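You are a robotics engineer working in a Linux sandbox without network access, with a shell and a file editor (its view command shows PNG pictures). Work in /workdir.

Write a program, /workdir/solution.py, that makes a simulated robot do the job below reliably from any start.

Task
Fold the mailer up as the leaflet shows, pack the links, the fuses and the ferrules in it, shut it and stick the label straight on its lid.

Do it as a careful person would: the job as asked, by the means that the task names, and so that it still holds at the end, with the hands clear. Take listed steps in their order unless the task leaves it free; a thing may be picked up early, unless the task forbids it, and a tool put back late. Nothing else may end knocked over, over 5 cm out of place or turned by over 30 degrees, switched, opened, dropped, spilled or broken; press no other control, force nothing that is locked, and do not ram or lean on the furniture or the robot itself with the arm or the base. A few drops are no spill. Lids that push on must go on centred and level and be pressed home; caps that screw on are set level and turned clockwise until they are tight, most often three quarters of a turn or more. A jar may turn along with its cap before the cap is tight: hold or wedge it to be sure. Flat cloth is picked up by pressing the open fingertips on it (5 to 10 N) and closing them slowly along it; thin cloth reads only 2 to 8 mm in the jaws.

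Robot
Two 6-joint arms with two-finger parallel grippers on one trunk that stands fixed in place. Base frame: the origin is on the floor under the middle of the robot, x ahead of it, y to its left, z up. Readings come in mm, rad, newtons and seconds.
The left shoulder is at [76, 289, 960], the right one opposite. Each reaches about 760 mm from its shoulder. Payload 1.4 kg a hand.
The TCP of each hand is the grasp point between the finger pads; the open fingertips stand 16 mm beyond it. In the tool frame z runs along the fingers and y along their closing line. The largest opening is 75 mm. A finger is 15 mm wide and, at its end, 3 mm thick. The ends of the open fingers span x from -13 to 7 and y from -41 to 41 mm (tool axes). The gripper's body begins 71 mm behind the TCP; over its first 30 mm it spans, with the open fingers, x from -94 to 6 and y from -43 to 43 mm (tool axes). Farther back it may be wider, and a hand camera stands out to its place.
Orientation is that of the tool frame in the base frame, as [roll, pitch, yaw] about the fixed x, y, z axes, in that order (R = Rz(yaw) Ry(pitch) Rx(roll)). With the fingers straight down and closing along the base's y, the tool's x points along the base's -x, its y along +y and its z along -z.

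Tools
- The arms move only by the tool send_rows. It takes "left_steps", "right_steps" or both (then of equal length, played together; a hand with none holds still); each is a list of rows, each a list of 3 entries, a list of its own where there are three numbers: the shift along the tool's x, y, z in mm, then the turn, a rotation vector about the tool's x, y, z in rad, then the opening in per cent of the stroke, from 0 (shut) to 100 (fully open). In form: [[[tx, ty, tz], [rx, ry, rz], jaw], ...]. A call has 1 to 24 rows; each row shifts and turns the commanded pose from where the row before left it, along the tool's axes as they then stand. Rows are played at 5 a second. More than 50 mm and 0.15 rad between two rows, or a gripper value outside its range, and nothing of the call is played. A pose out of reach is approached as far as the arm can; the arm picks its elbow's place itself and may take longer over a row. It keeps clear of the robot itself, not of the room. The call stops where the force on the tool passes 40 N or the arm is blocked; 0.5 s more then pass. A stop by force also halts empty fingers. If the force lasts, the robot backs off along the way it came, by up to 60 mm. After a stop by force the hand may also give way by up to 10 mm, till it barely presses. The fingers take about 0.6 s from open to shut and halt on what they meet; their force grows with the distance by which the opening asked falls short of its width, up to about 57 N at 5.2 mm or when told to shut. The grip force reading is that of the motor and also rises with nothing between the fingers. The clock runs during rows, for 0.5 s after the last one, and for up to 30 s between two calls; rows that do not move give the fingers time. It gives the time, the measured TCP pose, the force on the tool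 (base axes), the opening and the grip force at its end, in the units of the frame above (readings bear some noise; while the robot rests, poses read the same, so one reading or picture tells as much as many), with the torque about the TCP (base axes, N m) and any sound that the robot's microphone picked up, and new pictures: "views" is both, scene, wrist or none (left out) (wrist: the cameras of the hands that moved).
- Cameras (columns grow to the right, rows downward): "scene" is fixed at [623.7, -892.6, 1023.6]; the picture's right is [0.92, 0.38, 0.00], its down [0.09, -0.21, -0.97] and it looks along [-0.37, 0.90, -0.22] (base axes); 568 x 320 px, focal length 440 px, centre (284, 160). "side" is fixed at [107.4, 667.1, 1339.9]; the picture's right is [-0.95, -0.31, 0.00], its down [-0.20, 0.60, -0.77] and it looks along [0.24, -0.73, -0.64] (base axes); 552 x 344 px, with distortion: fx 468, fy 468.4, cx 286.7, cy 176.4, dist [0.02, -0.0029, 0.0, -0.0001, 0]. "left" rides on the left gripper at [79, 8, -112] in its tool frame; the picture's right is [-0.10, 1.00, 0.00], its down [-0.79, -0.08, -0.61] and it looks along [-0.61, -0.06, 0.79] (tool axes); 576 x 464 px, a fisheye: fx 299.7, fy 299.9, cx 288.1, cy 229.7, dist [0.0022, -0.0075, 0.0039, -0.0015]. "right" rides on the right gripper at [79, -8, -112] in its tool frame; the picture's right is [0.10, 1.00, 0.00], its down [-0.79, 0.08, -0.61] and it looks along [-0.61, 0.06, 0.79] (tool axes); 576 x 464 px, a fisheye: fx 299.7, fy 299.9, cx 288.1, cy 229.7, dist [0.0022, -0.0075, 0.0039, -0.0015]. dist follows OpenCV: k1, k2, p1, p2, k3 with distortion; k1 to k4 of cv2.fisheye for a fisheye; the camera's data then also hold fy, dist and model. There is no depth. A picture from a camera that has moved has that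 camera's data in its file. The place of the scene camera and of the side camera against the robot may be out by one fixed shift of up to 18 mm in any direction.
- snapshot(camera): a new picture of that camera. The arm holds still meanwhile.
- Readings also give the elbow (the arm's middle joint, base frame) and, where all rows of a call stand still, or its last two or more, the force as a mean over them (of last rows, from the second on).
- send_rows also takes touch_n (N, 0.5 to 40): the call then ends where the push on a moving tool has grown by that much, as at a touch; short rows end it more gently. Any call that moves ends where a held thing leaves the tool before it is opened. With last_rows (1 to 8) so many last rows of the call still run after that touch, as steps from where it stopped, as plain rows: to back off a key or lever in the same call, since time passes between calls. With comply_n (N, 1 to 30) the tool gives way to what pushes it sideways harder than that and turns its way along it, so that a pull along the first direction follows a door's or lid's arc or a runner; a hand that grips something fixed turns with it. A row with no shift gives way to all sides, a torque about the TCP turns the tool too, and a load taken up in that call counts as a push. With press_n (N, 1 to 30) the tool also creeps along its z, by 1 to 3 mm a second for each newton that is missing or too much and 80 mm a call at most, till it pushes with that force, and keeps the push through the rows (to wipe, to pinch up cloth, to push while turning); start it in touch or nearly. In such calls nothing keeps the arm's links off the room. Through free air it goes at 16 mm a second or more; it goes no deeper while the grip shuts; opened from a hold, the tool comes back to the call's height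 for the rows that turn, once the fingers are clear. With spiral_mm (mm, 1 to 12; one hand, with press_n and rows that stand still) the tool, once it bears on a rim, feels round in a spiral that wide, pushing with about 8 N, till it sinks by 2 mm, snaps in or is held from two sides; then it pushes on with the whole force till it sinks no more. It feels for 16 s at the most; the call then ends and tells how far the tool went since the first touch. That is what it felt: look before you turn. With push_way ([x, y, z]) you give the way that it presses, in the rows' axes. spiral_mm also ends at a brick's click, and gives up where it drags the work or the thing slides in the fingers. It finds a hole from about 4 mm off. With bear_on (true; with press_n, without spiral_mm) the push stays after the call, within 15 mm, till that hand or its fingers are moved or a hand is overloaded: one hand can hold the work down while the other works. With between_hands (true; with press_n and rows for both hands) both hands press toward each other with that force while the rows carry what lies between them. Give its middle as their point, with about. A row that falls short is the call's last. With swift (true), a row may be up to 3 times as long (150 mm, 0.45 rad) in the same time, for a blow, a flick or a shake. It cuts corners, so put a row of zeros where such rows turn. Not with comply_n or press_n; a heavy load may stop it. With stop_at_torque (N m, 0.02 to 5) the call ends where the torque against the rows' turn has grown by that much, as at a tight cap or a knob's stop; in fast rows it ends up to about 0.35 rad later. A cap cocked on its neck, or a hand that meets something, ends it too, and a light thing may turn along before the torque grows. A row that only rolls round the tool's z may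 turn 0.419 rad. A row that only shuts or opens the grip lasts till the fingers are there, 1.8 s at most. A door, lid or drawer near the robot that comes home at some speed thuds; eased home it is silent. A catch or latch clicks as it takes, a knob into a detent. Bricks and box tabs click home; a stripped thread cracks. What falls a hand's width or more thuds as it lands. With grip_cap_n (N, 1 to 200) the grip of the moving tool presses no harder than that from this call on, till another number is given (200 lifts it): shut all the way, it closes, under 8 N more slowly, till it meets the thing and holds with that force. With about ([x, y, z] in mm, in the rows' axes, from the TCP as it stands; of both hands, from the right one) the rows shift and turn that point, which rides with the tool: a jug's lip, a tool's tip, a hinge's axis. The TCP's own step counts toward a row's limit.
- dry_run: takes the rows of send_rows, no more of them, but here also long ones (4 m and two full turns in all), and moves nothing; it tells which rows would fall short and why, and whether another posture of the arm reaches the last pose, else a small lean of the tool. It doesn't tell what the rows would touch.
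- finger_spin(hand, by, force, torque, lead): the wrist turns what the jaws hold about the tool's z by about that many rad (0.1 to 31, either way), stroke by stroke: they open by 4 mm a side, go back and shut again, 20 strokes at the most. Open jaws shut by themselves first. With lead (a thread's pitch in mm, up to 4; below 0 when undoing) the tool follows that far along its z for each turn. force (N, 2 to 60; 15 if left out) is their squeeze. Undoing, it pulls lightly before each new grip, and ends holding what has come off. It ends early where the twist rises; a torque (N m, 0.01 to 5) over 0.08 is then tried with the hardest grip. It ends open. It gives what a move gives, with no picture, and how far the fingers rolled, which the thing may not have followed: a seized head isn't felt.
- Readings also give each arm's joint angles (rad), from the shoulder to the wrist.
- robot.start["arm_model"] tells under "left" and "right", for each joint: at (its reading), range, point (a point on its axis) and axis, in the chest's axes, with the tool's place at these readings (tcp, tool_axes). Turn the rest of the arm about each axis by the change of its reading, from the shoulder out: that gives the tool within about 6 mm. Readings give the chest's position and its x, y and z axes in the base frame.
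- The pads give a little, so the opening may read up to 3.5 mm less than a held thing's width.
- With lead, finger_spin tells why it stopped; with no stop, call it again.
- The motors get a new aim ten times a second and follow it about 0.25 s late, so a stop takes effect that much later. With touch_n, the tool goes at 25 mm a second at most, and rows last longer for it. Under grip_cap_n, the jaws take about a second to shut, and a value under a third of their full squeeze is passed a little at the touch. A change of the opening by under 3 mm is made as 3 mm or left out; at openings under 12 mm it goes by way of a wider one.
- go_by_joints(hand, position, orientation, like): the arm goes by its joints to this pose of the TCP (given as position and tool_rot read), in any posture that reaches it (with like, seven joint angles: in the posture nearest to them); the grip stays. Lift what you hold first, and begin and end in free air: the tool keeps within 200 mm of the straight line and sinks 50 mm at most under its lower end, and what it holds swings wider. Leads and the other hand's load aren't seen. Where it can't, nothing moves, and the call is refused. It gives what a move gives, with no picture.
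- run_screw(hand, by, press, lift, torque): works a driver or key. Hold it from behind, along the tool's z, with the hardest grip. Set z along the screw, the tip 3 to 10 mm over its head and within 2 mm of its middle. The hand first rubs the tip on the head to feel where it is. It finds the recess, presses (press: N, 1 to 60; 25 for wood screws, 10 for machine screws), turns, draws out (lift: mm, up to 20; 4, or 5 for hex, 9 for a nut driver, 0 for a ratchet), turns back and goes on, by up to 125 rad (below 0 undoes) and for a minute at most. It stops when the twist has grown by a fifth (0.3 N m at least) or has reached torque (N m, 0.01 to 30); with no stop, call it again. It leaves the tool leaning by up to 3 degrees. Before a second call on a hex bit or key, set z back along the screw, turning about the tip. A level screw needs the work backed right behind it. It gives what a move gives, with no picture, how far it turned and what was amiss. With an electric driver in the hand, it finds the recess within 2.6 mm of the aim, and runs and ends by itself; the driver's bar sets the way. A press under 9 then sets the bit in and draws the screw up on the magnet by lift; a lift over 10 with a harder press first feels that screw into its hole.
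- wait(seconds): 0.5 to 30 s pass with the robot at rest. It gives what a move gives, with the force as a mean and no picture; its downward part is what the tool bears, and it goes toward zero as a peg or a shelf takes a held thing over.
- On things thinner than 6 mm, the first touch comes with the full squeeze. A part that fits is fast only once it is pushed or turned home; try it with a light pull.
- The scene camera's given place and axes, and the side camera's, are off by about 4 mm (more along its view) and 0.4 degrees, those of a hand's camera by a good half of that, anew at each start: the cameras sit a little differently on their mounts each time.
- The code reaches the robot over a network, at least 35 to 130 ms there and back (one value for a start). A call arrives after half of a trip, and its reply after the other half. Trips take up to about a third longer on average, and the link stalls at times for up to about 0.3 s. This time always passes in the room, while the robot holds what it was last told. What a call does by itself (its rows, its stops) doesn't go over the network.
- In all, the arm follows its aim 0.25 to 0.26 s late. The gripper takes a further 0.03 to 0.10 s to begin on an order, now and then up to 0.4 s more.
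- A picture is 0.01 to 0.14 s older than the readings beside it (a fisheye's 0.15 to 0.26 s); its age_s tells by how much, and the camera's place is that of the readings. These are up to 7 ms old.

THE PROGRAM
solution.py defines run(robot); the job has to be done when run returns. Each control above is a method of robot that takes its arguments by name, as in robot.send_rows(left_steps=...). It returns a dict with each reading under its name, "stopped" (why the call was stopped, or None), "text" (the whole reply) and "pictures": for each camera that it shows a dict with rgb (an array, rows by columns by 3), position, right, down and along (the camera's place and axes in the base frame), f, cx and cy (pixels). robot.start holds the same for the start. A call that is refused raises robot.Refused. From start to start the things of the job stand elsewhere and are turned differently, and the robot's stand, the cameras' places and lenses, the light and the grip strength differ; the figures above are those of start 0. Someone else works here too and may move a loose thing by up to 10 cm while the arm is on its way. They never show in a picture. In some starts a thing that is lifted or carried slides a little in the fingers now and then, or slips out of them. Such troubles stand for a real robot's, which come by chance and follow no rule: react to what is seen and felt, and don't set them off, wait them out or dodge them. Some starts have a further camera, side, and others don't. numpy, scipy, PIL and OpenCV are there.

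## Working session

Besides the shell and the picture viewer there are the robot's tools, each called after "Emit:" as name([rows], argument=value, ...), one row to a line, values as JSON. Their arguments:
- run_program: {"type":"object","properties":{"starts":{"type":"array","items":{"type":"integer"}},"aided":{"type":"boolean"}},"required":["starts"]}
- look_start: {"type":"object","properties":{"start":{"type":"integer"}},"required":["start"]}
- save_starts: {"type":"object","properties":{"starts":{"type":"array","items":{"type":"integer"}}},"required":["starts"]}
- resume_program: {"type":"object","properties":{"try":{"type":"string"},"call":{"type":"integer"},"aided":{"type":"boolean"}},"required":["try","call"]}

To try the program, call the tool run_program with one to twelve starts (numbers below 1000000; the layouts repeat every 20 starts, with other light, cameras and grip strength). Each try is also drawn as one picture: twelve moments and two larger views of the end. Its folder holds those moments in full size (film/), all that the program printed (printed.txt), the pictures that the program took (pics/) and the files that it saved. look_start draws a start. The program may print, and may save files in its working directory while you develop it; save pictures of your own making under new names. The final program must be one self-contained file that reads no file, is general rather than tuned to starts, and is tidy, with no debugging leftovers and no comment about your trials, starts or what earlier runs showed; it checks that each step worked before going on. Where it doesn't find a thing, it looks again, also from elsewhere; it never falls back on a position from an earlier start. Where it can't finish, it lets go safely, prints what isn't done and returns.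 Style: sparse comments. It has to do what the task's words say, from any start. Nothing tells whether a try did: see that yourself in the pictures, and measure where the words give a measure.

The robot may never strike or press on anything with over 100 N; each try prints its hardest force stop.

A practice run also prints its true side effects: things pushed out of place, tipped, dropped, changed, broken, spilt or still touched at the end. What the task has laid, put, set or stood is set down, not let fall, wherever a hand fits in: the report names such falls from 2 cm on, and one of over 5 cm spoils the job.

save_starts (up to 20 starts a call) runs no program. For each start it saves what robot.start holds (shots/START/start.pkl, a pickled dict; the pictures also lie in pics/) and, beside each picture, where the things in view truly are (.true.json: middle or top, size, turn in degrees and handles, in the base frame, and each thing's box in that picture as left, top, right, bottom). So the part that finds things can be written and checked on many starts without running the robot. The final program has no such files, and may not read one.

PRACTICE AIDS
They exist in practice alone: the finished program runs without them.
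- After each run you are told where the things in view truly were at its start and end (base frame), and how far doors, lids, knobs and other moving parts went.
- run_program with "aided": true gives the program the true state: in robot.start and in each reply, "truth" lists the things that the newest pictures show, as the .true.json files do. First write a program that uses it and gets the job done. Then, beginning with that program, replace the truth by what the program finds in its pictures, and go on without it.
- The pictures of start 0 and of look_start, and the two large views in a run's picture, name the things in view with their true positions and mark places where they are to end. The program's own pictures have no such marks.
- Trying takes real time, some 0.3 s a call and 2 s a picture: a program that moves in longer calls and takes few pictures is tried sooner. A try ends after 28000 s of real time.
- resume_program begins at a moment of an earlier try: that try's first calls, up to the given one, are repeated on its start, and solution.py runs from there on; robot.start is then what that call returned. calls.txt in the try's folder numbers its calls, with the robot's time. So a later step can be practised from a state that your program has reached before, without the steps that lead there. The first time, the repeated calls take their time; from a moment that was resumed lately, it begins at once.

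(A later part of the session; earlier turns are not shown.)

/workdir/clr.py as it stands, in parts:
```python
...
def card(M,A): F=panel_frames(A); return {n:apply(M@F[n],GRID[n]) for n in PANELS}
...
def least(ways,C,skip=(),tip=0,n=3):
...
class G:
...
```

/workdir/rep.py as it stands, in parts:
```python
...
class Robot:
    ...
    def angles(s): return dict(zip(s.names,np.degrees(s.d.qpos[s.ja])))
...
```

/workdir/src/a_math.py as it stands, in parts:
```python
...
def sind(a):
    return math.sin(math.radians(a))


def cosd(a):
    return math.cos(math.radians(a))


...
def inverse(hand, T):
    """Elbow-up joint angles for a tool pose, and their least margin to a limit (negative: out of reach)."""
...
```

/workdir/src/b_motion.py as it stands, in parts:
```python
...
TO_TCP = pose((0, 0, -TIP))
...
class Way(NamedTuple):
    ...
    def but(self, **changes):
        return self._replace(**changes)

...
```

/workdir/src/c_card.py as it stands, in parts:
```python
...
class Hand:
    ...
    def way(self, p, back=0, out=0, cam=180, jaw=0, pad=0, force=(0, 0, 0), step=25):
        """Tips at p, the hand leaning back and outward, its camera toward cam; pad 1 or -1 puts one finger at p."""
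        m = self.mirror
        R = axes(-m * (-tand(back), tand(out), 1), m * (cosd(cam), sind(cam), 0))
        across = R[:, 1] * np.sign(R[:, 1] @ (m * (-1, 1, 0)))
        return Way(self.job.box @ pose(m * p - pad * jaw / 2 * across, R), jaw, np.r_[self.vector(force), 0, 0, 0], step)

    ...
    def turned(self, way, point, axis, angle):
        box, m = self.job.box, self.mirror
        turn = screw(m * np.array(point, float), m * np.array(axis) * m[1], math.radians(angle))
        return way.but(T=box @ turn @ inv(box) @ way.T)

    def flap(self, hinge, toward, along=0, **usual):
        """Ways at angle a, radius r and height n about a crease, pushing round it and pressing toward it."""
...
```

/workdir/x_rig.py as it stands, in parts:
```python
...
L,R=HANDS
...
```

```bash
cd /workdir && cat steps.py | sed -n 1,175p
```

```text
def hold(g,h,u,v,back=0,out=40,cam=90,jaw=0,press=20,top=110,also={}):
    w=lambda z,**k: g.way(h,(u,v,z),back,out,cam,jaw,**k)
    g.go({h:[w(top),w(12),w(1,step=4),w(2,force=(0,0,-press))],**also},'held')
def release(g,h,up=110):
    A=g.aim[h]; g.go({h:[A._replace(force=A.force*0,step=5),A._replace(T=pose((0,0,up))@A.T,force=A.force*0,step=20)]})
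def flap(g,h,hinge,way,**base):
    e=np.array([*way,0.]); o=np.array([*hinge,0.])
    def at(a,r,n=0,push=0,load=0,s=0,**k):
        rad=e*cosd(a)+UP*sind(a); tan=UP*cosd(a)-e*sind(a)
        return g.way(h,o+rad*r+tan*n+s*np.array([abs(e[1]),abs(e[0]),0]),force=tan*push-rad*load,**{**base,**k})
    return at
def turned(g,W,point,axis,a,**k):
    return W._replace(T=g.M@screw(np.array(point,float),np.array(axis,float),D(a))@inv(g.M)@W.T,**k)
def side_hold(g,h,press=28,top=60,**k): hold(g,h,-8,145,0,40,90,60,press,top,**k)
def drag(g,x,y,yaw,u=20,v=180,out=15,press=7):
    goal=flat(x,y,721.4,D(yaw)); w=lambda h,z,**k: g.way(h,(u,v,z),0,out,180,**k)
    g.go({h:[w(h,90)] for h in HANDS}); g.go({h:[w(h,12),w(h,1,step=4),w(h,1.4,force=(0,0,-press))] for h in HANDS},'down')
    for i in range(3):
        d=gap(g.M,goal)
        if np.linalg.norm(d[:2])<6 and abs(d[5])<D(2): break
        P={}
        for h in HANDS:
            W=g.aim[h]; T=goal@inv(g.M)@W.T; m=T[:3,3]-W.T[:3,3]; F=W.force+m/max(np.linalg.norm(m),8)*press*.5
            P[h]=(W,T,F,np.linalg.norm(m))
        n=max(p[3] for p in P.values())/9
        g.go({h:[W._replace(force=F),W._replace(T=T,force=F,step=m/n),W._replace(T=T)] for h,(W,T,F,m) in P.items()},'drag',views='wrist')
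        g.look()
    g.go({h:[g.aim[h]._replace(force=np.zeros(3)),w(h,60)] for h in HANDS})
def edge_lift(g,h,hinge,way,length,a0,angles,lean,F,P=6,deep=15,more=lambda a:{},**k):
    "the finger's face takes the raised edge and carries it round; lean(a) in degrees, away from the hinge"
    o=OTHER[h]; at=flap(g,h,hinge,way,**k); key='out' if way[1] else 'back'; d=min(length*sind(a0),deep); half=2+.156*d
    def on(a,push=F,load=None,away=0,**kk):
        l=lean(a); w=a+l; psi=w-9
        r,n=(length-d*sind(w)+half*cosd(w),-1.4-d*cosd(w)-half*sind(w)) if psi<90 else (length-d,-4)
        return at(a,r+away,n,push,P*np.clip(1-psi/60,0,1) if load is None else load,**{key:l},**more(a),**kk)
    W=on(a0,0,0,10); low=d<deep
    g.go({h:[W._replace(T=pose((0,0,30+d))@W.T),W._replace(T=pose((0,0,5))@W.T,step=10),W._replace(step=2.5)]})
    g.go({h:[on(a0,-2*low,0,10),on(a0,-2*low,2,1,step=2.5),on(a0,-2*low)]+[on(a,step=7) for a in [a0+1]+angles]},'up',views='wrist')
    return on
def side_way(g,h,o,t,i,r=42,lean=30,back=25,jaw=0,push=0,u=0,n=1.4,**k):
    "the inner fingertip on the inner wall, r from its crease, at these three crease angles"
    e=lambda a:np.array([0,cosd(a),sind(a)]); a=o+t+i
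    p=np.array([u,83.1,0])+71.1*e(o)+6.9*e(o+t)+r*e(a)-n*e(a+90)
    return g.way(h,p,back,lean,180,jaw,-1,force=e(a+90)*push,**k)
def base_hold(g,h,press=24,top=60): hold(g,h,5,62,9,43,90,38,press,top)
def side_on(g,h,o,t,i,d,lean,back,push=1,**k):
    "the finger's face behind the inner wall's far edge, its tip d past the edge"
    e=lambda a:np.array([0,cosd(a),sind(a)]); a=o+t+i; f=99-lean
    E=np.array([0,83.1,0])+71.1*e(o)+6.9*e(o+t)+69*e(a)-1.4*e(a+90); m=max(a,f)
    return g.way(h,E-d*e(m)-2*e(m+90),back,lean,180,force=e(m+90)*push,**k)
def side_up(g,h):
    g.go({h:[g.way(h,(0,239,90),0,2)]})
    pin(g,h,(0,159),(0,1),71,to=68,P=11,follow=.35,back=0,out=2)
def side_up2(g,h,i0=15):
    d=min(69*sind(i0),20); W=side_on(g,h,0,0,i0,d,25,0,0); sh=lambda v,z,st: W._replace(T=pose(g.M[:3,:3]@(0,SIDE[h]*v,z))@W.T,step=st)
    g.go({h:[sh(25,30,20),sh(12,5,10),sh(10,1,3),sh(1,1,3)]})
    g.go({h:[side_on(g,h,*k,step=8) for k in ((2,8,i0+10,d,30,5),(12,10,i0+15,22,32,15),(30,10,i0+12,25,35,25),(55,8,i0+8,27,35,30),(80,8,i0+8,27,32,30),(92,10,i0+10,27,30,30))]},'stood',views='wrist')
def side_w(g,h,a,r,lean,jaw,push=2.5,**k): return side_way(g,h,90,40,a-130,r,lean,30,jaw,push,step=7,**k)
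def side_v(g,h,z,jaw,back=30,**k): return g.way(h,(0,79.7,z),back,0,180,jaw,**{'step':6,**k})
def side_down(g,h):
    g.go({h:[side_w(g,h,205,45,10,62),side_w(g,h,232,45,6,46)]},'down',views='wrist')
    g.go({h:[side_v(g,h,28,30),side_v(g,h,26,16)]},'near',views='wrist')
    g.go({h:[side_v(g,h,26,0)]*5},'squeezed',views='wrist',grip_cap_n=30)
def side_off(g,h): g.go({h:[side_v(g,h,26,30),side_v(g,h,26,45),side_v(g,h,110,45,step=15)]},'off',views='wrist')
def need(g,name,lo,hi=999):
    a=g.angle(name)
    if not lo<=a<=hi: log('FAILED',name,a); raise SystemExit('failed')
def ear_way(g,h,w,a,e,r,s,lean,az,cam,f=0,n=5,step=9,lift=0):
    "the tip behind an ear; the hand leans toward az (0 outward, 90 to the front)"
    e_=np.array([w*cosd(a),0,sind(a)]); m=np.array([-w*sind(a),0,cosd(a)]); V=np.array([0,1.,0])
    rad=V*cosd(e)+m*sind(e); tan=m*cosd(e)-V*sind(e); t=tand(lean)
    return g.way(h,np.array([51.5*w,79.9,lift])+e_*s+rad*r-tan*n,math.degrees(math.atan(t*sind(az))),math.degrees(math.atan(t*cosd(az))),cam,force=tan*f,step=step)
def shifted(g,h,W,u,v,z,step=20): return W._replace(T=pose(g.M[:3,:3]@(u,SIDE[h]*v,z))@W.T,step=step,force=W.force*0)
EARS={1:((0,28,50,75,100,125,155),(46,48,51,51,46,40,38),(2,22,35,47,58,76,88),(180,185,188,188,182,180,180)),-1:((0,30,60,90,125,155),(45,45,45,42,34,26),(26,12,3,0,-5,-18),(90,90,90,90,90,82))}
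def ear_at(g,h,w,a,e,r=31,f=0,**k):
    K=EARS[w]; W=ear_way(g,h,w,np.interp(e,(40,90,150),(90,min(a,88),78)),e,r,np.interp(e,(40,90,155),(5,14,11)),*[np.interp(e,K[0],x) for x in K[1:]],f,**k)
    return W._replace(force=W.force-UP*f*np.interp(e,(40,80),(.9,0)))
def ear2(g,h,w,secs=8,top=150):
    wall='front wall' if w<0 else 'back wall'; name=f'{h} {wall[:-5]} ear'; a=g.angle(wall); e0=g.angle(name); at=lambda *p,**k: ear_at(g,h,w,a,*p,**k)
    W=at(e0,38,n=20)
    g.go({h:[shifted(g,h,W,0,50,65,25),shifted(g,h,W,0,32,16),shifted(g,h,W,0,0,4,8)]})
    g.go({h:[at(e,r,2.3) for e,r in ((-12,38),(0,38),(20,38),(40,36),(60,33),(80,31),(100,30),(120,30),(138,30),(top,30)) if e>e0-5]},'ear2',views='wrist')
    g.wait(secs)
    g.go({h:[at(e) for e in (130,100,75)]+[shifted(g,h,at(75),0,30,10),shifted(g,h,at(75),0,60,70)]},'off',views='wrist')
def side_palm(g,h,forces=(12,22,32)):
    w=lambda z,jaw,F=0,**k: g.way(h,(20,79.7,z),38,0,180,jaw,force=(.2*F,0,-F),**{'step':5,**k})
    g.go({h:[side_v(g,h,26,15),w(22,15),w(11,13)]},'low',views='wrist'); g.at={h:(6,0,-87)}
    g.go({h:[w(11,0)]*5},'light',views='wrist',grip_cap_n=8)
    for F in forces: g.go({h:[w(9,0,F)]*3},f'palm{F}',views='wrist'); log(g.local(h),g.r[h+'_gripper_width'])
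    g.go({h:[w(9,0,F)]*5},'both',views='wrist',grip_cap_n=40)
    g.go({h:[w(11,0),w(11,20),w(26,20)]},'eased',views='wrist'); g.at={}
def nudge(g,h,w,top=95):
    wall='front wall' if w<0 else 'back wall'; a0=g.angle(wall)
    def at(a,f=0,gap=0,grow=0):
        s,v=(112,112) if w>0 else (48,55); t=np.array([-w*sind(a),0,cosd(a)])
        W=g.way(h,(w*(51.5+s*cosd(a)),v,s*sind(a)),*((0,58,180) if w>0 else (20,30,90)),force=t*f,step=10)
        return touch(g,W,h+' lid wing' if w>0 else wall,{wall:a},gap,grow)
    W=at(a0,0,10,8); A=lambda W: [shifted(g,h,W,0,50,20)] if w>0 else [shifted(g,h,W,0,20,60)]
    g.go({h:A(W)+[W,at(a0),at(85,.5+(w<0)*.5),at(top,.7+(w<0)*.9)]},'nudged',views='wrist')
    W=at(76,0,10,8); g.go({h:[at(85),W]+A(W)},'off',views='wrist')
def side_palm(g,h,forces=(10,20)):
    w=lambda z,jaw,F=0,**k: g.way(h,(20,79.7,z),38,0,180,jaw,force=(.2*F,0,-F),**{'step':5,**k})
    g.go({h:[side_v(g,h,30,15),w(28,15),w(23,13)]},'low',views='wrist'); g.at={h:(6,0,-80)}
    g.go({h:[w(23,0)]*5},'light',views='wrist',grip_cap_n=8)
    for F in forces: g.go({h:[w(16,0,F)]*3},f'palm{F}',views='wrist'); log(g.local(h),g.r[h+'_gripper_width'])
    g.go({h:[w(16,0,F)]*5},'both',views='wrist',grip_cap_n=40)
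    g.go({h:[w(19,0),w(19,20),w(28,20)]},'eased',views='wrist'); g.at={}
def side_all(g,h):
    side_up(g,h); g.look(); i0=g.angle(h+' inner wall')+g.angle(h+' wall top'); assert i0>8; side_up2(g,h,i0); g.look(); need(g,h+' outer wall',60)
    g.go({h:[side_w(g,h,150,42,26,75),side_w(g,h,181,45,16,75)]},'over',views='wrist'); side_down(g,h); side_palm(g,h); side_off(g,h)
def lid_at(g,h):
    at=flap(g,h,(51.5,0),(1,0),step=15)
    return lambda a,r,out,f=0,v=48,**k: at(a,r,-4,f,s=v,out=out,back=np.interp(a,(35,80,115,140),(30,0,0,-16)),**k)
def pin(g,h,hinge,way,length,to=60,P=9,follow=.5,fast=7,**k):
    o=OTHER[h]; H=g.aim[o]; at=flap(g,h,hinge,way,**k); key='out' if way[1] else 'back'; r=length+2
    g.go({h:[at(0,r+12,30),at(0,r+12,5,step=10),at(0,r+12,-1.4,step=2.5),at(0,r+12,-1.4,-5.5)]})
    g.go({h:[at(0,r+1,-1.4,-5,3,step=2.5)]+[at(0,r,-1.4,-5,P*f) for f in (.6,.8,1)],o:[H]*4+[H._replace(force=H.force+g.M[:3,:2]@(np.array(way)*(1,SIDE[h]))*3)]},'pinned')
    arc=lambda a,p,**kk: at(a,r,-1.4,1.5,p,**{key:k.get(key,0)+follow*max(a-8,0)},**kk)
    g.go({h:[at(0,r,-1.4,0,P),arc(10,P,step=fast*.7)]+[arc(a,p,step=fast) for a,p in zip(np.linspace(10,to,4)[1:],(P,P*.8,P*.6))]},'creased',views='wrist')
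    g.go({h:[arc(to,0),at(to,length+25,10,step=10,**{key:k.get(key,0)+follow*(to-8)})],o:[H]},'let',views='wrist')
def handle(g,h=L):
    o=OTHER[h]; k=dict(back=4,out=2)
    g.go({h:[g.way(h,(84,141,90),**k)],o:[g.way(o,(88,30,110),10,40,150)]})
    hold(g,o,88,30,10,40,150)
    pin(g,h,(84,79.9),(0,1),47,to=50,**k); need(g,h+' back ear',15)
def pinch(g,h=L):
    o=OTHER[h]; release(g,o,60); hold(g,o,-73,60,-5,36,102,0,press=18,top=60)
    at=flap(g,h,(92,79.9),(0,1),out=45,back=-24,step=8,jaw=40,pad=1)
    g.go({h:[at(0,62,45),at(0,60,4),at(0,44,3,step=5)]},'under')
    g.go({h:[at(a,r,-1.4,1.5) for a,r in ((14,41),(30,37),(45,32),(45,26))]+[at(45,26,-1.4,jaw=3)]+[at(45,26,0,jaw=0)]*3},'pinch',views='wrist',grip_cap_n=35)
def tilt(g,h=L,top=57):
    o=OTHER[h]; W=g.aim[h]._replace(T=g.tip(h))
    lift=lambda a,f=0: turned(g,W,(-51.5,0,0),(0,-1,0),a,step=12,force=g.M[:3,:3]@np.array([-sind(a),0,cosd(a)])*f)
    g.go({h:[lift(a,1.5) for a in (15,30,45,top)]},'tilt',views='wrist'); g.wait(6)
    g.go({h:[lift(42,.5),lift(28)]}); A=g.aim[o]; g.go({o:[A._replace(force=A.force*0),shifted(g,o,A,-10,25,50)]})
    g.go({h:[lift(14),lift(0)],o:[g.way(o,(-60,140,80),0,45,95),g.way(o,(-3,158,60),0,45,90,70)]},'down',views='wrist'); need(g,'front wall',15)
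    hold(g,o,-3,158,0,45,90,70,30,top=60)
def back_wall(g,h=L):
    W=g.aim[h]
    lift=lambda a,W=W,f=.5: turned(g,W,(51.5,0,0),(0,-1,0),a,step=12,force=g.M[:3,:3]@np.array([-sind(a),0,cosd(a)])*f)
    g.go({h:[lift(a) for a in (15,30,45,65)]},'65',views='wrist'); g.wait(5)
    g.go({h:[lift(42),lift(27,f=0),lift(27,f=0)._replace(jaw=30),lift(27,W._replace(T=W.T@pose((0,0,-45)),jaw=30),0)]},'rest',views='wrist'); need(g,'back wall',15)
def back_over(g,h=L,F=14):
    arc=lid_at(g,h); a0=g.angle('back wall')
    g.go({h:[g.way(h,(130,175,150),20,55,180),arc(a0+12,190,58,v=115),arc(a0-14,188,62,v=108),arc(a0-14,188,64)]},'behind')
    g.go({h:[arc(a,r,out,f) for a,r,out,f in ((a0,187,64,.5),(45,183,64,1),(65,174,64,1),(80,155,60,1),(100,130,50,1.5),(120,108,45,1.8))]},'120',views='wrist')
    g.look(); g.go({h:[arc(a,r,45,f,step=8) for a,r,f in ((130,80,2.5),(140,57,3.6))]},'140',views='wrist'); g.look(); need(g,'back wall',125)
    g.go({h:[arc(a,57,45,step=8)._replace(force=g.M[:3,:3]@(-.2*f,0,-f)) for a,f in ((146,F*.6),(154,F))]},'over',views='wrist')
    g.wait(8); g.snap(h)
    g.go({h:[arc(a,r,out) for a,r,out in ((136,62,45),(118,100,50),(98,135,60),(74,140,60))]+[arc(66,140,60,v=160)]},'off',views='both')
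def front_over(g,h=L,F=14):
    o=OTHER[h]; a0=g.angle('front wall')
    if g.aim[o].force[2]>-5: hold(g,o,-8,148,0,42,90,66,30,top=60)
    g.go({h:[g.way(h,(-30,200,130),0,20,130),g.way(h,(-110,150,110),2,0,90),g.way(h,(-118,-30,75),2,0,90)]})
    edge_lift(g,h,(-51.5,-35),(-1,0),71,a0,[a for a in (20,35,50,70,90) if a>a0+8],lambda a:np.interp(a,(20,55),(2,14)),2.5,P=4,cam=90,more=lambda a:dict(out=np.interp(a,(15,50),(0,22))))
    at=flap(g,h,(-51.5,-25),(-1,0),cam=90,step=10,back=8,out=25)
    g.look(); g.go({h:[at(a,57,-4,f) for a,f in ((100,2.7),(118,2.8),(140,3.4))]},'140',views='wrist'); g.look(); need(g,'front wall',125)
    g.go({h:[at(a,57,-4)._replace(force=g.M[:3,:3]@(.2*f,0,-f)) for a,f in ((146,F*.6),(154,F))]},'over',views='wrist')
    g.wait(8); g.snap(h)
    g.go({h:[at(a,57,-4) for a in (140,120,100,80,70)]+[shifted(g,h,at(68,57,-4),0,0,70)]},'off',views='wrist')
def walls(g):
    handle(g); g.look(); pinch(g); tilt(g); back_wall(g); g.look(); back_over(g); g.look()
    if g.M[0,3]<360: release(g,R,60); drag(g,370,g.M[1,3],0); g.look()
    front_over(g); g.look()

def side_open(g,h):
    g.go({h:[side_w(g,h,155,42,28,j,2) for j in (0,10,20,30,40,50,60,70,75)]},'open',views='wrist')
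    g.go({h:[side_w(g,h,181,45,16,75)]},'over',views='wrist'); need(g,h+' outer wall',70)

def side_open(g,h):
    w=lambda a,lean,jaw,f=2.5: side_way(g,h,92,12,a-104,42,lean,30,jaw,f,step=8)
    g.go({h:[w(146,8,0)]+[w(148,8,j) for j in (15,30,45,60,75)]},'open',views='wrist')
    g.go({h:[w(165,13,75),w(183,15,75)]},'over',views='wrist'); need(g,h+' outer wall',70)

def side_two(g,h,a,r,z,v=82,f=2.3,press=1.5,back=30):
```

```bash
cd /workdir && cat clr.py mont.py; ls runs | tail -5; ls runs/085*; ls shots/16 shots/16/pics
```

```text
# design aid: clearances of ways against the card. from clr import *; g=rig(); ...
import glob,sys,pickle
exec(''.join(open(f).read() for f in sorted(glob.glob('/workdir/src/[a-f]_*.py'))))
np.set_printoptions(precision=1,suppress=True,linewidth=170)
FP=np.array([(0,2,-3.5),(16,4.5,-13),(30,7,-22),(50,15,-38),(68,23,-62),(76,23.5,-94),(87,23.5,-94)])
def _grid(P,st=5):
    P=np.array(P,float); G=np.stack(np.meshgrid(np.arange(P[:,0].min(),P[:,0].max(),st),np.arange(P[:,1].min(),P[:,1].max(),st)),-1).reshape(-1,2)
    G=G[[cv2.pointPolygonTest(np.float32(P),tuple(map(float,p)),False)>0 for p in G]]
    Ed=np.vstack([np.linspace(a,b,int(norm(a-b)/2)+2) for a,b in zip(P,np.roll(P,1,0))]); G=np.vstack([G.reshape(-1,2),Ed]); return np.c_[G,np.zeros(len(G))]
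GRID={n:_grid(p.outline) for n,p in PANELS.items()}
def ang(**A):
    o={}
    for k,v in A.items():
        for n in PANELS:
            if k.replace('_',' ') in n and not(k=='lid' and n!='lid'): o[n]=v
    return o
BOXED=dict(wall=90,ear=90)
def card(M,A): F=panel_frames(A); return {n:apply(M@F[n],GRID[n]) for n in PANELS}
def seg(P,a,b): t=np.clip((P-a)@(b-a)/((b-a)@(b-a)),0,1); return norm(P-a-t[:,None]*(b-a),axis=1)
def box(P,c,h): q=abs(P-c)-h; return norm(np.maximum(q,0),axis=1)+np.minimum(q.max(1),0)
def cyl(P,a,b,r):
    e=unit(b-a); t=(P-a)@e; q=np.c_[norm(P-a-t[:,None]*e,axis=1)-r,abs(t-norm(b-a)/2)-norm(b-a)/2]; return norm(np.maximum(q,0),axis=1)+np.minimum(q.max(1),0)
def links(h,T):
    q,mg=inverse(h,T); A=pose((0,300*SIDE[h],0)); ways=np.array([[0,0,-SIDE[h]],[0,1,0],[0,1,0],[0,1,0]],float); out=[]
    for at,w,a in zip(JOINT_AT,ways,q-JOINT_ZERO): A=A@screw(at,w,a); out.append(A)
    return apply(out[2],[(140,0,1284),(325,0,1284)]),apply(out[3],[(399,0,1320),(399,0,1380)]),apply(out[3],[(325,0,1284),(399,0,1330)]),mg
def sdf(h,w,P,tip=0):
    T=w.T@TO_TCP; Q=apply(inv(T),P); d=16-Q[:,2]; y=abs(Q[:,1])-w.jaw/2; fo,mo,li,mg=links(h,T); A=np.array
    q=np.c_[np.maximum(tip-d,d-87),np.maximum(Q[:,0]-6,(np.interp(d,FP[:,0],FP[:,2])-Q[:,0])*.75),np.maximum(-y,(y-np.interp(d,FP[:,0],FP[:,1]))*.95)]
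    return {'finger':norm(np.maximum(q,0),axis=1)+np.minimum(q.max(1),0),'palm':np.minimum(box(Q,(-44,0,-82),(50,42,11)),box(Q,(-82,0,-84),(12,62,10))),'neck':cyl(Q,A([-44,0,-90.]),A([-44,0,-190.]),29),
      'camera':np.minimum(box(Q,(84,8*SIDE[h],-118),(12,12,12)),seg(Q,A([-20,0,-118.]),A([79,8*SIDE[h],-118.]))-4),'motor':np.minimum(cyl(P,*mo,30),seg(P,*li)-28),'fore':seg(P,*fo)-30}
def skin(h,w):
    T=w.T@TO_TCP; fo,mo,li,mg=links(h,T); j=w.jaw/2
    P=[(x,s*(j+t),16-d) for d,t,x0 in FP for x in (x0,(x0+6)/2,6) for s in (1,-1)]+[(x,y,z) for x in (-94,-44,6) for y in (-42,0,42) for z in (-71,-93)]+[(-94,y,-84) for y in (-62,62)]+[(84+a,8*SIDE[h]+b,-118+c) for a in (-12,12) for b in (-12,12) for c in (-12,12)]
    B=np.vstack([apply(T,[(-44,0,z) for z in range(-110,-171,-20)]),np.linspace(mo[0],mo[0]+(mo[1]-mo[0])*.7,3),np.linspace(*li,3)]); F=np.linspace(*fo,8)
    return np.vstack([apply(T,P),B,F]),np.r_[np.zeros(len(P)),np.full(len(B)+len(F),30)],mg
def sh(n): return n.replace('left ','L').replace('right ','R').replace(' wall','').replace('lid w','w').replace(' flap','')
def cmd(h,w):
    q=inverse(h,w.T@TO_TCP)[0]; _,P,A=chain(h,q); return forward(h,q+(np.cross(A,w.T[:3,3]-P)@w.load[:3]+A@w.load[3:])/STIFFNESS)
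def least(ways,C,skip=(),tip=0,n=3):
    o=[]; names=[k for k in C if not any(s in k for s in skip)]; P=np.vstack([C[k] for k in names]); who=np.repeat(names,[len(C[k]) for k in names])
    for h,w in ways.items():
        for k,v in sdf(h,w,P,tip).items(): i=v.argmin(); o.append((v[i]-1.4,h[0].upper()+k+'/'+sh(who[i])))
        Q,rad,mg=skin(h,w); o+=[(mg*200,h[0]+'joint'),((box(Q,(72,0,825),(100,400,35))-rad)[:-8].min()-12,h[0]+'slab'),((Q[:,2]-rad)[18:].min()-720,h[0]+'table')]
    if len(ways)>1:
        from fitcap import armgap
        o.append((armgap({h:cmd(h,w) for h,w in ways.items()},{h:w.jaw for h,w in ways.items()})[0]-15,'arms'))
    o=[(round(a),b) for a,b in sorted(o)]; return o[0] if n==1 else ' '.join(f'{b}:{a}' for a,b in o[:n])
class G:
    def __init__(s,x=372,y=0,yaw=0,**A):
        s.box=flat(x,y,721.4,math.radians(yaw)); s.angles={n:0 for n in PANELS}|ang(**A); s.heard='click'; s.skip=(); s.quiet=0
        s.arms={h:Arm(h,{h+'_position':(322,300*SIDE[h],938),h+'_tool_rot':(math.pi,0,math.pi),h+'_gripper_width':0,h+'_force':(0,0,0)}) for h in HANDS}; s.hands={h:Hand(s,h) for h in HANDS}
    def aim(s,h): return s.arms[h].aim
    def wait(s,t): pass
    def look(s,*a): pass
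    def need(s,n,lo,hi=0): return max(s.angles[n],lo)
    def move(s,paths,*a,**k):
        C=card(s.box,s.angles)
        for h,W in paths.items():
            for w in W:
                s.arms[h].aim=w
                if not s.quiet: print('  ',least({k:a.aim for k,a in s.arms.items()},C,s.skip))
        if not s.quiet: print('-')
def draw(ways,C,out='v/a.png',views=((0,2),(1,2),(1,0)),at=(400,0,830),k=1.1,size=400):
    ims=[]
    for a,b in views:
        im=np.full((size,size,3),255,np.uint8); f=lambda P:np.int32(np.c_[size/2+(P[:,a]-at[a])*k*(1 if a==0 else -1),size/2-(P[:,b]-at[b])*k])
        for n,P in C.items():
            for p in f(P): cv2.circle(im,tuple(map(int,p)),0,(40,110,170))
        for h,w in ways:
            Q,rad,_=skin(h,w); c=(200,0,0) if h==LEFT else (0,0,200)
            for i in (0,1): cv2.polylines(im,[cv2.convexHull(f(Q[i:18:2]))]+[cv2.convexHull(f(Q[12+i:42:2]))],True,c)
            cv2.polylines(im,[cv2.convexHull(f(Q[42:62])),cv2.convexHull(f(Q[62:70]))],True,c)
            for p in f(Q[70:]): cv2.circle(im,tuple(map(int,p)),int(30*k),c)
        ims.append(im)
    cv2.imwrite(out,np.hstack(ims))
import sys, cv2, numpy as np
# usage: mont.py out cols scale [crop x0,y0,x1,y1|-] [rot] files...
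out, cols, sc, crop, rot = sys.argv[1], int(sys.argv[2]), float(sys.argv[3]), sys.argv[4], int(sys.argv[5])
ims=[]
for f in sys.argv[6:]:
    im=cv2.imread(f)
    if crop!='-':
        x0,y0,x1,y1=map(int,crop.split(',')); im=im[y0:y1,x0:x1]
    if rot: im=im[::-1,::-1]
    im=cv2.resize(im,None,fx=sc,fy=sc,interpolation=cv2.INTER_CUBIC if sc>1 else cv2.INTER_AREA)
    cv2.putText(im,f.split('/')[-1][:-4],(3,12),0,0.4,(0,255,255),1)
    ims.append(im)
h=max(i.shape[0] for i in ims); w=max(i.shape[1] for i in ims)
ims=[np.pad(i,((0,h-i.shape[0]),(0,w-i.shape[1]),(0,0))) for i in ims]
while len(ims)%cols: ims.append(np.zeros_like(ims[0]))
cv2.imwrite(out,np.vstack([np.hstack(ims[i:i+cols]) for i in range(0,len(ims),cols)]))
081_start16
082_start16
083_start16
084_start16
085_start16
calls.txt
film
film.png
log.txt
pics
printed.txt
solution.py
states.pkl
shots/16:
pics
start.pkl

shots/16/pics:
000_left.json
000_left.png
000_left.true.json
000_right.json
000_right.png
000_right.true.json
000_scene.json
000_scene.png
000_scene.true.json
000_side.json
000_side.png
000_side.true.json
```

```bash
cd /workdir && ls runs/084_start16/pics | tail -12; ls runs/084_start16/film; python3 -c "
import pickle,numpy as np
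st=pickle.load(open('runs/084_start16/states.pkl','rb'))
d=pickle.loads(st[146])
for k,t in d['things'].items():
    if 'mailer ' not in k or 'inside' in k: print(k,{a:b for a,b in t.items() if a not in ('name','box')})
print({k[7:]:round(t['now']) for k,t in d['things'].items() if 'now' in t})
"
```

```text
158_left.json
158_left.png
159_right.json
159_right.png
166_left.json
166_left.png
166_right.json
166_right.png
170_left.json
170_left.png
188_left.json
188_left.png
00_284s.png
01_300s.png
02_322s.png
03_322s.png
04_345s.png
05_348s.png
06_368s.png
07_388s.png
08_409s.png
09_409s.png
10_432s.png
11_433s.png
mailer {'centre': [389.0, -5.0, 721.0], 'size': [166.0, 103.0, 3.0], 'yaw': -94.0, 'tilt': 0, 'foot_top_z': [720.0, 723.0]}
links {'centre': [565.0, -179.0, 737.0], 'size': [76.0, 46.0, 16.0], 'yaw': -4.0, 'tilt': 0, 'foot_top_z': [729.0, 745.0]}
mailer inside {'top': [393.0, -5.0, 723.0], 'size': [122.0, 76.0], 'yaw': -94.0}
fuses {'centre': [560.0, -257.0, 737.0], 'size': [76.0, 46.0, 16.0], 'yaw': -4.0, 'tilt': 0, 'foot_top_z': [729.0, 745.0]}
ferrules {'centre': [554.0, -334.0, 737.0], 'size': [76.0, 46.0, 16.0], 'yaw': -4.0, 'tilt': 0, 'foot_top_z': [729.0, 745.0]}
label {'centre': [441.0, 424.0, 795.0], 'size': [55.0, 75.0, 0.0], 'yaw': -91.0, 'tilt': 0, 'foot_top_z': [795.0, 796.0]}
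{'left outer wall': 90, 'left wall top': 84, 'left back ear': 90, 'left front ear': 90, 'left inner wall': 96, 'back wall': 90, 'front wall': 90, 'left lid wing': -1, 'lid': -1, 'right outer wall': 90, 'right back ear': 89, 'right front ear': 90, 'right wall top': 87, 'right lid wing': 1, 'right inner wall': 93, 'tuck flap': 0}
```

View /workdir/runs/084_start16/film.png

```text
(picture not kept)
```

```bash
cd /workdir && cat > w/p1.py <<'E'
from clr import *
A=dict(front_wall=90,back_wall=90,ear=90,outer_wall=90,wall_top=88,inner_wall=92)
g=G(380,0,0,**A); L,R=g.hands.values(); C=card(g.box,g.angles)
for back in (22,27,33,38):
  for u in (2,8):
    print(back,u,[least({RIGHT:R.way((u,0,z),back,0,180,58)},C,('bottom',),n=2) for z in (5,37,70,100)])
print('transfer')
for back,u in ((33,8),(33,-10),(40,0)):
    print([least({RIGHT:R.way((u,v,95),back,0,180,58)},C,('bottom',),n=1) for v in (0,50,100,150,200)])
E
PYTHONPATH=. python3 w/p1.py
```

```text
Traceback (most recent call last):
  File "/workdir/w/p1.py", line 1, in <module>
    from clr import *
  File "/workdir/clr.py", line 3, in <module>
    exec(''.join(open(f).read() for f in sorted(glob.glob('/workdir/src/[a-f]_*.py'))))
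    ~~~~^^^^^^^^^^^^^^^^^^^^^^^^^^^^^^^^^^^^^^^^^^^^^^^^^^^^^^^^^^^^^^^^^^^^^^^^^^^^^^^
  File "<string>", line 5, in <module>
ModuleNotFoundError: No module named 'cv2'
```

```bash
cd /workdir && echo $PYTHONPATH; cat > r <<'E'
#!/bin/bash
cd /workdir; PYTHONPATH=/workdir:$PYTHONPATH python3 "$@"
E
chmod +x r; ./r w/p1.py
```

```text
22 2 ['Rfinger/lid:-8 Rmotor/tuck:-8', 'Rfinger/lid:-8 Rmotor/tuck:-8', 'Rfinger/tuck:-8 Rpalm/tuck:-4', 'Rfinger/tuck:-8 Rpalm/tuck:-4']
22 8 ['Rmotor/tuck:-13 Rfinger/lid:-11', 'Rmotor/tuck:-12 Rfinger/lid:-11', 'Rfinger/lid:-11 Rpalm/tuck:-10', 'Rfinger/tuck:-11 Rpalm/tuck:-10']
27 2 ['Rfinger/lid:-1 Rpalm/lid:4', 'Rfinger/lid:0 Rpalm/lid:4', 'Rfinger/tuck:-1 Rpalm/tuck:4', 'Rfinger/tuck:-1 Rpalm/tuck:4']
27 8 ['Rfinger/lid:-5 Rpalm/lid:-2', 'Rfinger/lid:-6 Rpalm/lid:-1', 'Rfinger/tuck:-5 Rpalm/tuck:-2', 'Rfinger/tuck:-5 Rpalm/tuck:-2']
33 2 ['Rfinger/front:2 Rpalm/front:3', 'Rfinger/lid:10 Rpalm/lid:17', 'Rfinger/tuck:11 Rpalm/tuck:17', 'Rfinger/tuck:11 Rpalm/tuck:17']
33 8 ['Rfinger/lid:5 Rpalm/front:7', 'Rfinger/lid:4 Rpalm/lid:11', 'Rfinger/tuck:5 Rpalm/tuck:11', 'Rfinger/tuck:5 Rpalm/tuck:11']
38 2 ['Rfinger/front:-4 Rpalm/front:1', 'Rfinger/front:14 Rpalm/lid:28', 'Rfinger/tuck:20 Rpalm/tuck:28', 'Rfinger/tuck:20 Rpalm/tuck:28']
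38 8 ['Rpalm/front:-1 Rfinger/front:0', 'Rfinger/lid:16 Rpalm/lid:22', 'Rfinger/tuck:14 Rpalm/tuck:22', 'Rfinger/tuck:14 Rpalm/tuck:22']
transfer
[(5, 'Rfinger/tuck'), (5, 'Rfinger/tuck'), (4, 'Rfinger/tuck'), (25, 'Rpalm/tuck'), (46, 'Rfinger/Rwing')]
[(20, 'Rfinger/tuck'), (19, 'Rfinger/Rwall top'), (20, 'Rfinger/Rwall top'), (34, 'rslab'), (34, 'rslab')]
[(29, 'rslab'), (19, 'Rfinger/Rinner'), (19, 'Rfinger/Rinner'), (29, 'rslab'), (29, 'rslab')]
```

```bash
cd /workdir && cat > w/p2.py <<'E'
from clr import *
A=dict(front_wall=90,back_wall=90,ear=90,outer_wall=90,wall_top=88,inner_wall=92)
for x,y in ((380,0),(380,-60)):
 g=G(x,y,0,**A); L,R=g.hands.values()
 hold=L.way((-51.5,32,51),0,48,90,0,force=(0,0,-15))
 for out in (45,60,75):
  W=R.way((51.5,42,193),0,out,90,0); o=[]
  for k in (0,50,90,120,145):
    g.angles['tuck flap']=k; C=card(g.box,g.angles); del C['front wall'],C['tuck flap']
    C={n:P for n,P in C.items() if 'left' not in n or 'wing' in n}
    o.append(least({RIGHT:R.turned(W,(51.5,0,170.9),(0,-1,0),k),LEFT:hold},C,('bottom',),n=2))
  print(x,y,out,o)
E
./r w/p2.py
```

```text
380 0 45 ['Rfinger/lid:16 Lpalm/lid:40', 'Rfinger/lid:16 Lpalm/lid:40', 'rjoint:-85 rslab:-4', 'rjoint:-194 Rpalm/Rwall top:-6', 'rjoint:-215 rtable:-54']
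380 0 60 ['Rfinger/lid:16 Lpalm/lid:40', 'Rfinger/lid:16 Lpalm/lid:40', 'rjoint:-82 rslab:12', 'rjoint:-177 Rpalm/Router:-9', 'rjoint:-202 rtable:-23']
380 0 75 ['Rfinger/lid:15 Lpalm/lid:40', 'Rfinger/lid:15 Lpalm/lid:40', 'rjoint:-61 Rfinger/lid:15', 'rjoint:-138 Rpalm/Rwing:11', 'rjoint:-166 Rpalm/Rwing:-8']
380 -60 45 ['Rfinger/lid:16 Lpalm/lid:40', 'Rfinger/lid:16 Lpalm/lid:40', 'rjoint:-120 rslab:-8', 'rjoint:-227 Rpalm/Rwall top:-6', 'rjoint:-246 rtable:-57']
380 -60 60 ['Rfinger/lid:16 Lpalm/lid:40', 'Rfinger/lid:16 Lpalm/lid:40', 'rjoint:-104 rslab:7', 'rjoint:-209 Rpalm/Router:-9', 'rjoint:-238 rtable:-31']
380 -60 75 ['Rfinger/lid:15 Lpalm/lid:40', 'Rfinger/lid:15 Lpalm/lid:40', 'rjoint:-73 Rfinger/lid:15', 'rjoint:-175 Rpalm/Rwing:11', 'rjoint:-217 Rpalm/Rwing:-8']
```

```bash
cd /workdir && cat > w/p2.py <<'E'
from clr import *
A=dict(front_wall=90,back_wall=90,ear=90,outer_wall=90,wall_top=88,inner_wall=92)
for x,y in ((380,0),(380,90)):
 g=G(x,y,0,**A); L,R=g.hands.values()
 for cam in (90,270):
  for out in (0,25,45,60,75,85):
   W=R.way((51.5,42,193),0,out,cam,0) 
   ks=[k for k in range(-40,180,5) if inverse(RIGHT,R.turned(W,(51.5,0,170.9),(0,-1,0),k).T@TO_TCP)[1]>0.03]
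   print(y,cam,out,(ks[0],ks[-1],len(ks)*5) if ks else None, np.degrees(inverse(RIGHT,R.turned(W,(51.5,0,170.9),(0,-1,0),110).T@TO_TCP)[0]).round())
E
./r w/p2.py
```

```text
0 90 0 (5, 85, 85) [  59.   74.  116. -135.  144. -120.]
0 90 25 (-10, 80, 95) [  51.   72.  135. -137.  113. -107.]
0 90 45 (-25, 75, 105) [  39.   70.  143. -137.   82. -102.]
0 90 60 (-35, 70, 110) [  28.   66.  145. -133.   57. -101.]
0 90 75 (-40, 70, 115) [  19.   60.  143. -122.   34. -102.]
0 90 85 (-40, 70, 115) [  15.   55.  140. -110.   20. -105.]
0 270 0 (65, 80, 20) [  50.   74.  133. -147.  136.   68.]
0 270 25 (-20, 75, 100) [  34.   70.  143. -141.   97.   79.]
0 270 45 (-35, 75, 115) [  21.   63.  142. -131.   65.   82.]
0 270 60 (-40, 75, 120) [  15.   58.  137. -119.   44.   83.]
0 270 75 (30, 85, 60) [  12.   54.  129. -104.   26.   81.]
0 270 85 (55, 95, 45) [ 11.  52. 123. -91.  16.  76.]
90 90 0 (20, 90, 75) [  65.   80.   92. -123.  149. -127.]
90 90 25 (-5, 85, 95) [  60.   71.  118. -121.  122. -110.]
90 90 45 (-20, 80, 105) [  51.   67.  130. -121.   94. -106.]
90 90 60 (-40, 80, 125) [  43.   63.  134. -118.   72. -104.]
90 90 75 (-40, 75, 120) [  35.   59.  134. -109.   49. -105.]
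90 90 85 (-40, 75, 120) [  30.   55.  132. -100.   35. -107.]
90 270 0 (75, 85, 15) [  59.   74.  115. -135.  144.   60.]
90 270 25 (55, 80, 30) [  47.   67.  131. -127.  110.   74.]
90 270 45 (40, 80, 45) [  36.   62.  133. -119.   80.   78.]
90 270 60 (45, 80, 40) [  29.   57.  130. -109.   58.   79.]
90 270 75 (50, 90, 45) [ 25.  54. 122. -95.  39.  77.]
90 270 85 (60, 125, 70) [ 23.  53. 116. -83.  28.  73.]
```

```bash
cd /workdir && cat > w/p2.py <<'E'
from clr import *
A=dict(front_wall=90,back_wall=90,ear=90,outer_wall=90,wall_top=88,inner_wall=92)
g=G(380,0,0,**A); L,R=g.hands.values()
C=card(g.box,g.angles)
for out,cam,v,z in ((65,90,55,135),(60,90,55,130),(50,270,52,140),(70,90,55,140)):
    H=L.way((51.5,v,z),0,out,cam,0)
    C2={'tuck':C['tuck flap']}
    print(out,cam,least({LEFT:H},C2),'|',least({LEFT:H.but(jaw=40)},C))
hold=L.way((51.5,55,133),0,63,90,0,force=(0,0,-12))
at=R.flap((51.5,0),(1,0))
def tk(k,r=45,n=-3,v=15,**kw):
    a=90+k; p=np.array([51.5+r*cosd(a)-n*sind(a),v,170.9+r*sind(a)+n*cosd(a)]); return R.way(p,**kw)
for kw in (dict(back=0,out=35,cam=90),dict(back=10,out=45,cam=90),dict(back=0,out=45,cam=180),dict(back=0,out=30,cam=120)):
  o=[]
  for k in (0,45,90,120,148):
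    g.angles['tuck flap']=k; C=card(g.box,g.angles)
    o.append(least({RIGHT:tk(k,**kw),LEFT:hold},C,('bottom','left lid wing','lid'),tip=12,n=2))
  print(kw,o)
E
./r w/p2.py
```

```text
65 90 Lfinger/tuck:4 Lpalm/tuck:40 Lneck/tuck:60 | Lfinger/lid:19 Lpalm/Lwing:22 Lneck/Lwing:50
60 90 Lfinger/tuck:3 Lpalm/tuck:31 Lneck/tuck:51 | Lfinger/lid:19 Lpalm/Lwing:23 Lneck/tuck:51
50 270 Lfinger/tuck:6 ljoint:33 Lpalm/tuck:46 | Lfinger/lid:19 Lpalm/Lwing:21 ljoint:33
70 90 Lfinger/tuck:4 Lpalm/tuck:49 Lneck/tuck:68 | Lfinger/lid:19 Lpalm/Lwing:21 Lneck/Lwing:49
{'back': 0, 'out': 35, 'cam': 90} ['Rfinger/tuck:-4 Lfinger/tuck:4', 'Lfinger/tuck:4 Rfinger/tuck:4', 'Lfinger/tuck:4 Rfinger/tuck:8', 'Lfinger/tuck:2 Rfinger/tuck:6', 'Lfinger/tuck:-1 Rfinger/tuck:2']
{'back': 10, 'out': 45, 'cam': 90} ['Rfinger/tuck:-3 Lfinger/tuck:4', 'Rfinger/tuck:1 Lfinger/tuck:4', 'Lfinger/tuck:4 Rfinger/tuck:5', 'Lfinger/tuck:2 Rfinger/tuck:5', 'Lfinger/tuck:-1 Rfinger/tuck:2']
{'back': 0, 'out': 45, 'cam': 180} ['Rfinger/tuck:-4 Lfinger/tuck:4', 'Rfinger/tuck:2 Lfinger/tuck:4', 'Lfinger/tuck:4 Rfinger/tuck:8', 'Rfinger/tuck:2 Lfinger/tuck:2', 'Rfinger/tuck:-11 Lfinger/tuck:-1']
{'back': 0, 'out': 30, 'cam': 120} ['Rfinger/tuck:-4 Lfinger/tuck:4', 'Lfinger/tuck:4 Rfinger/tuck:4', 'Lfinger/tuck:4 Rfinger/tuck:9', 'Lfinger/tuck:2 Rfinger/tuck:8', 'Lfinger/tuck:-1 Rfinger/tuck:2']
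```

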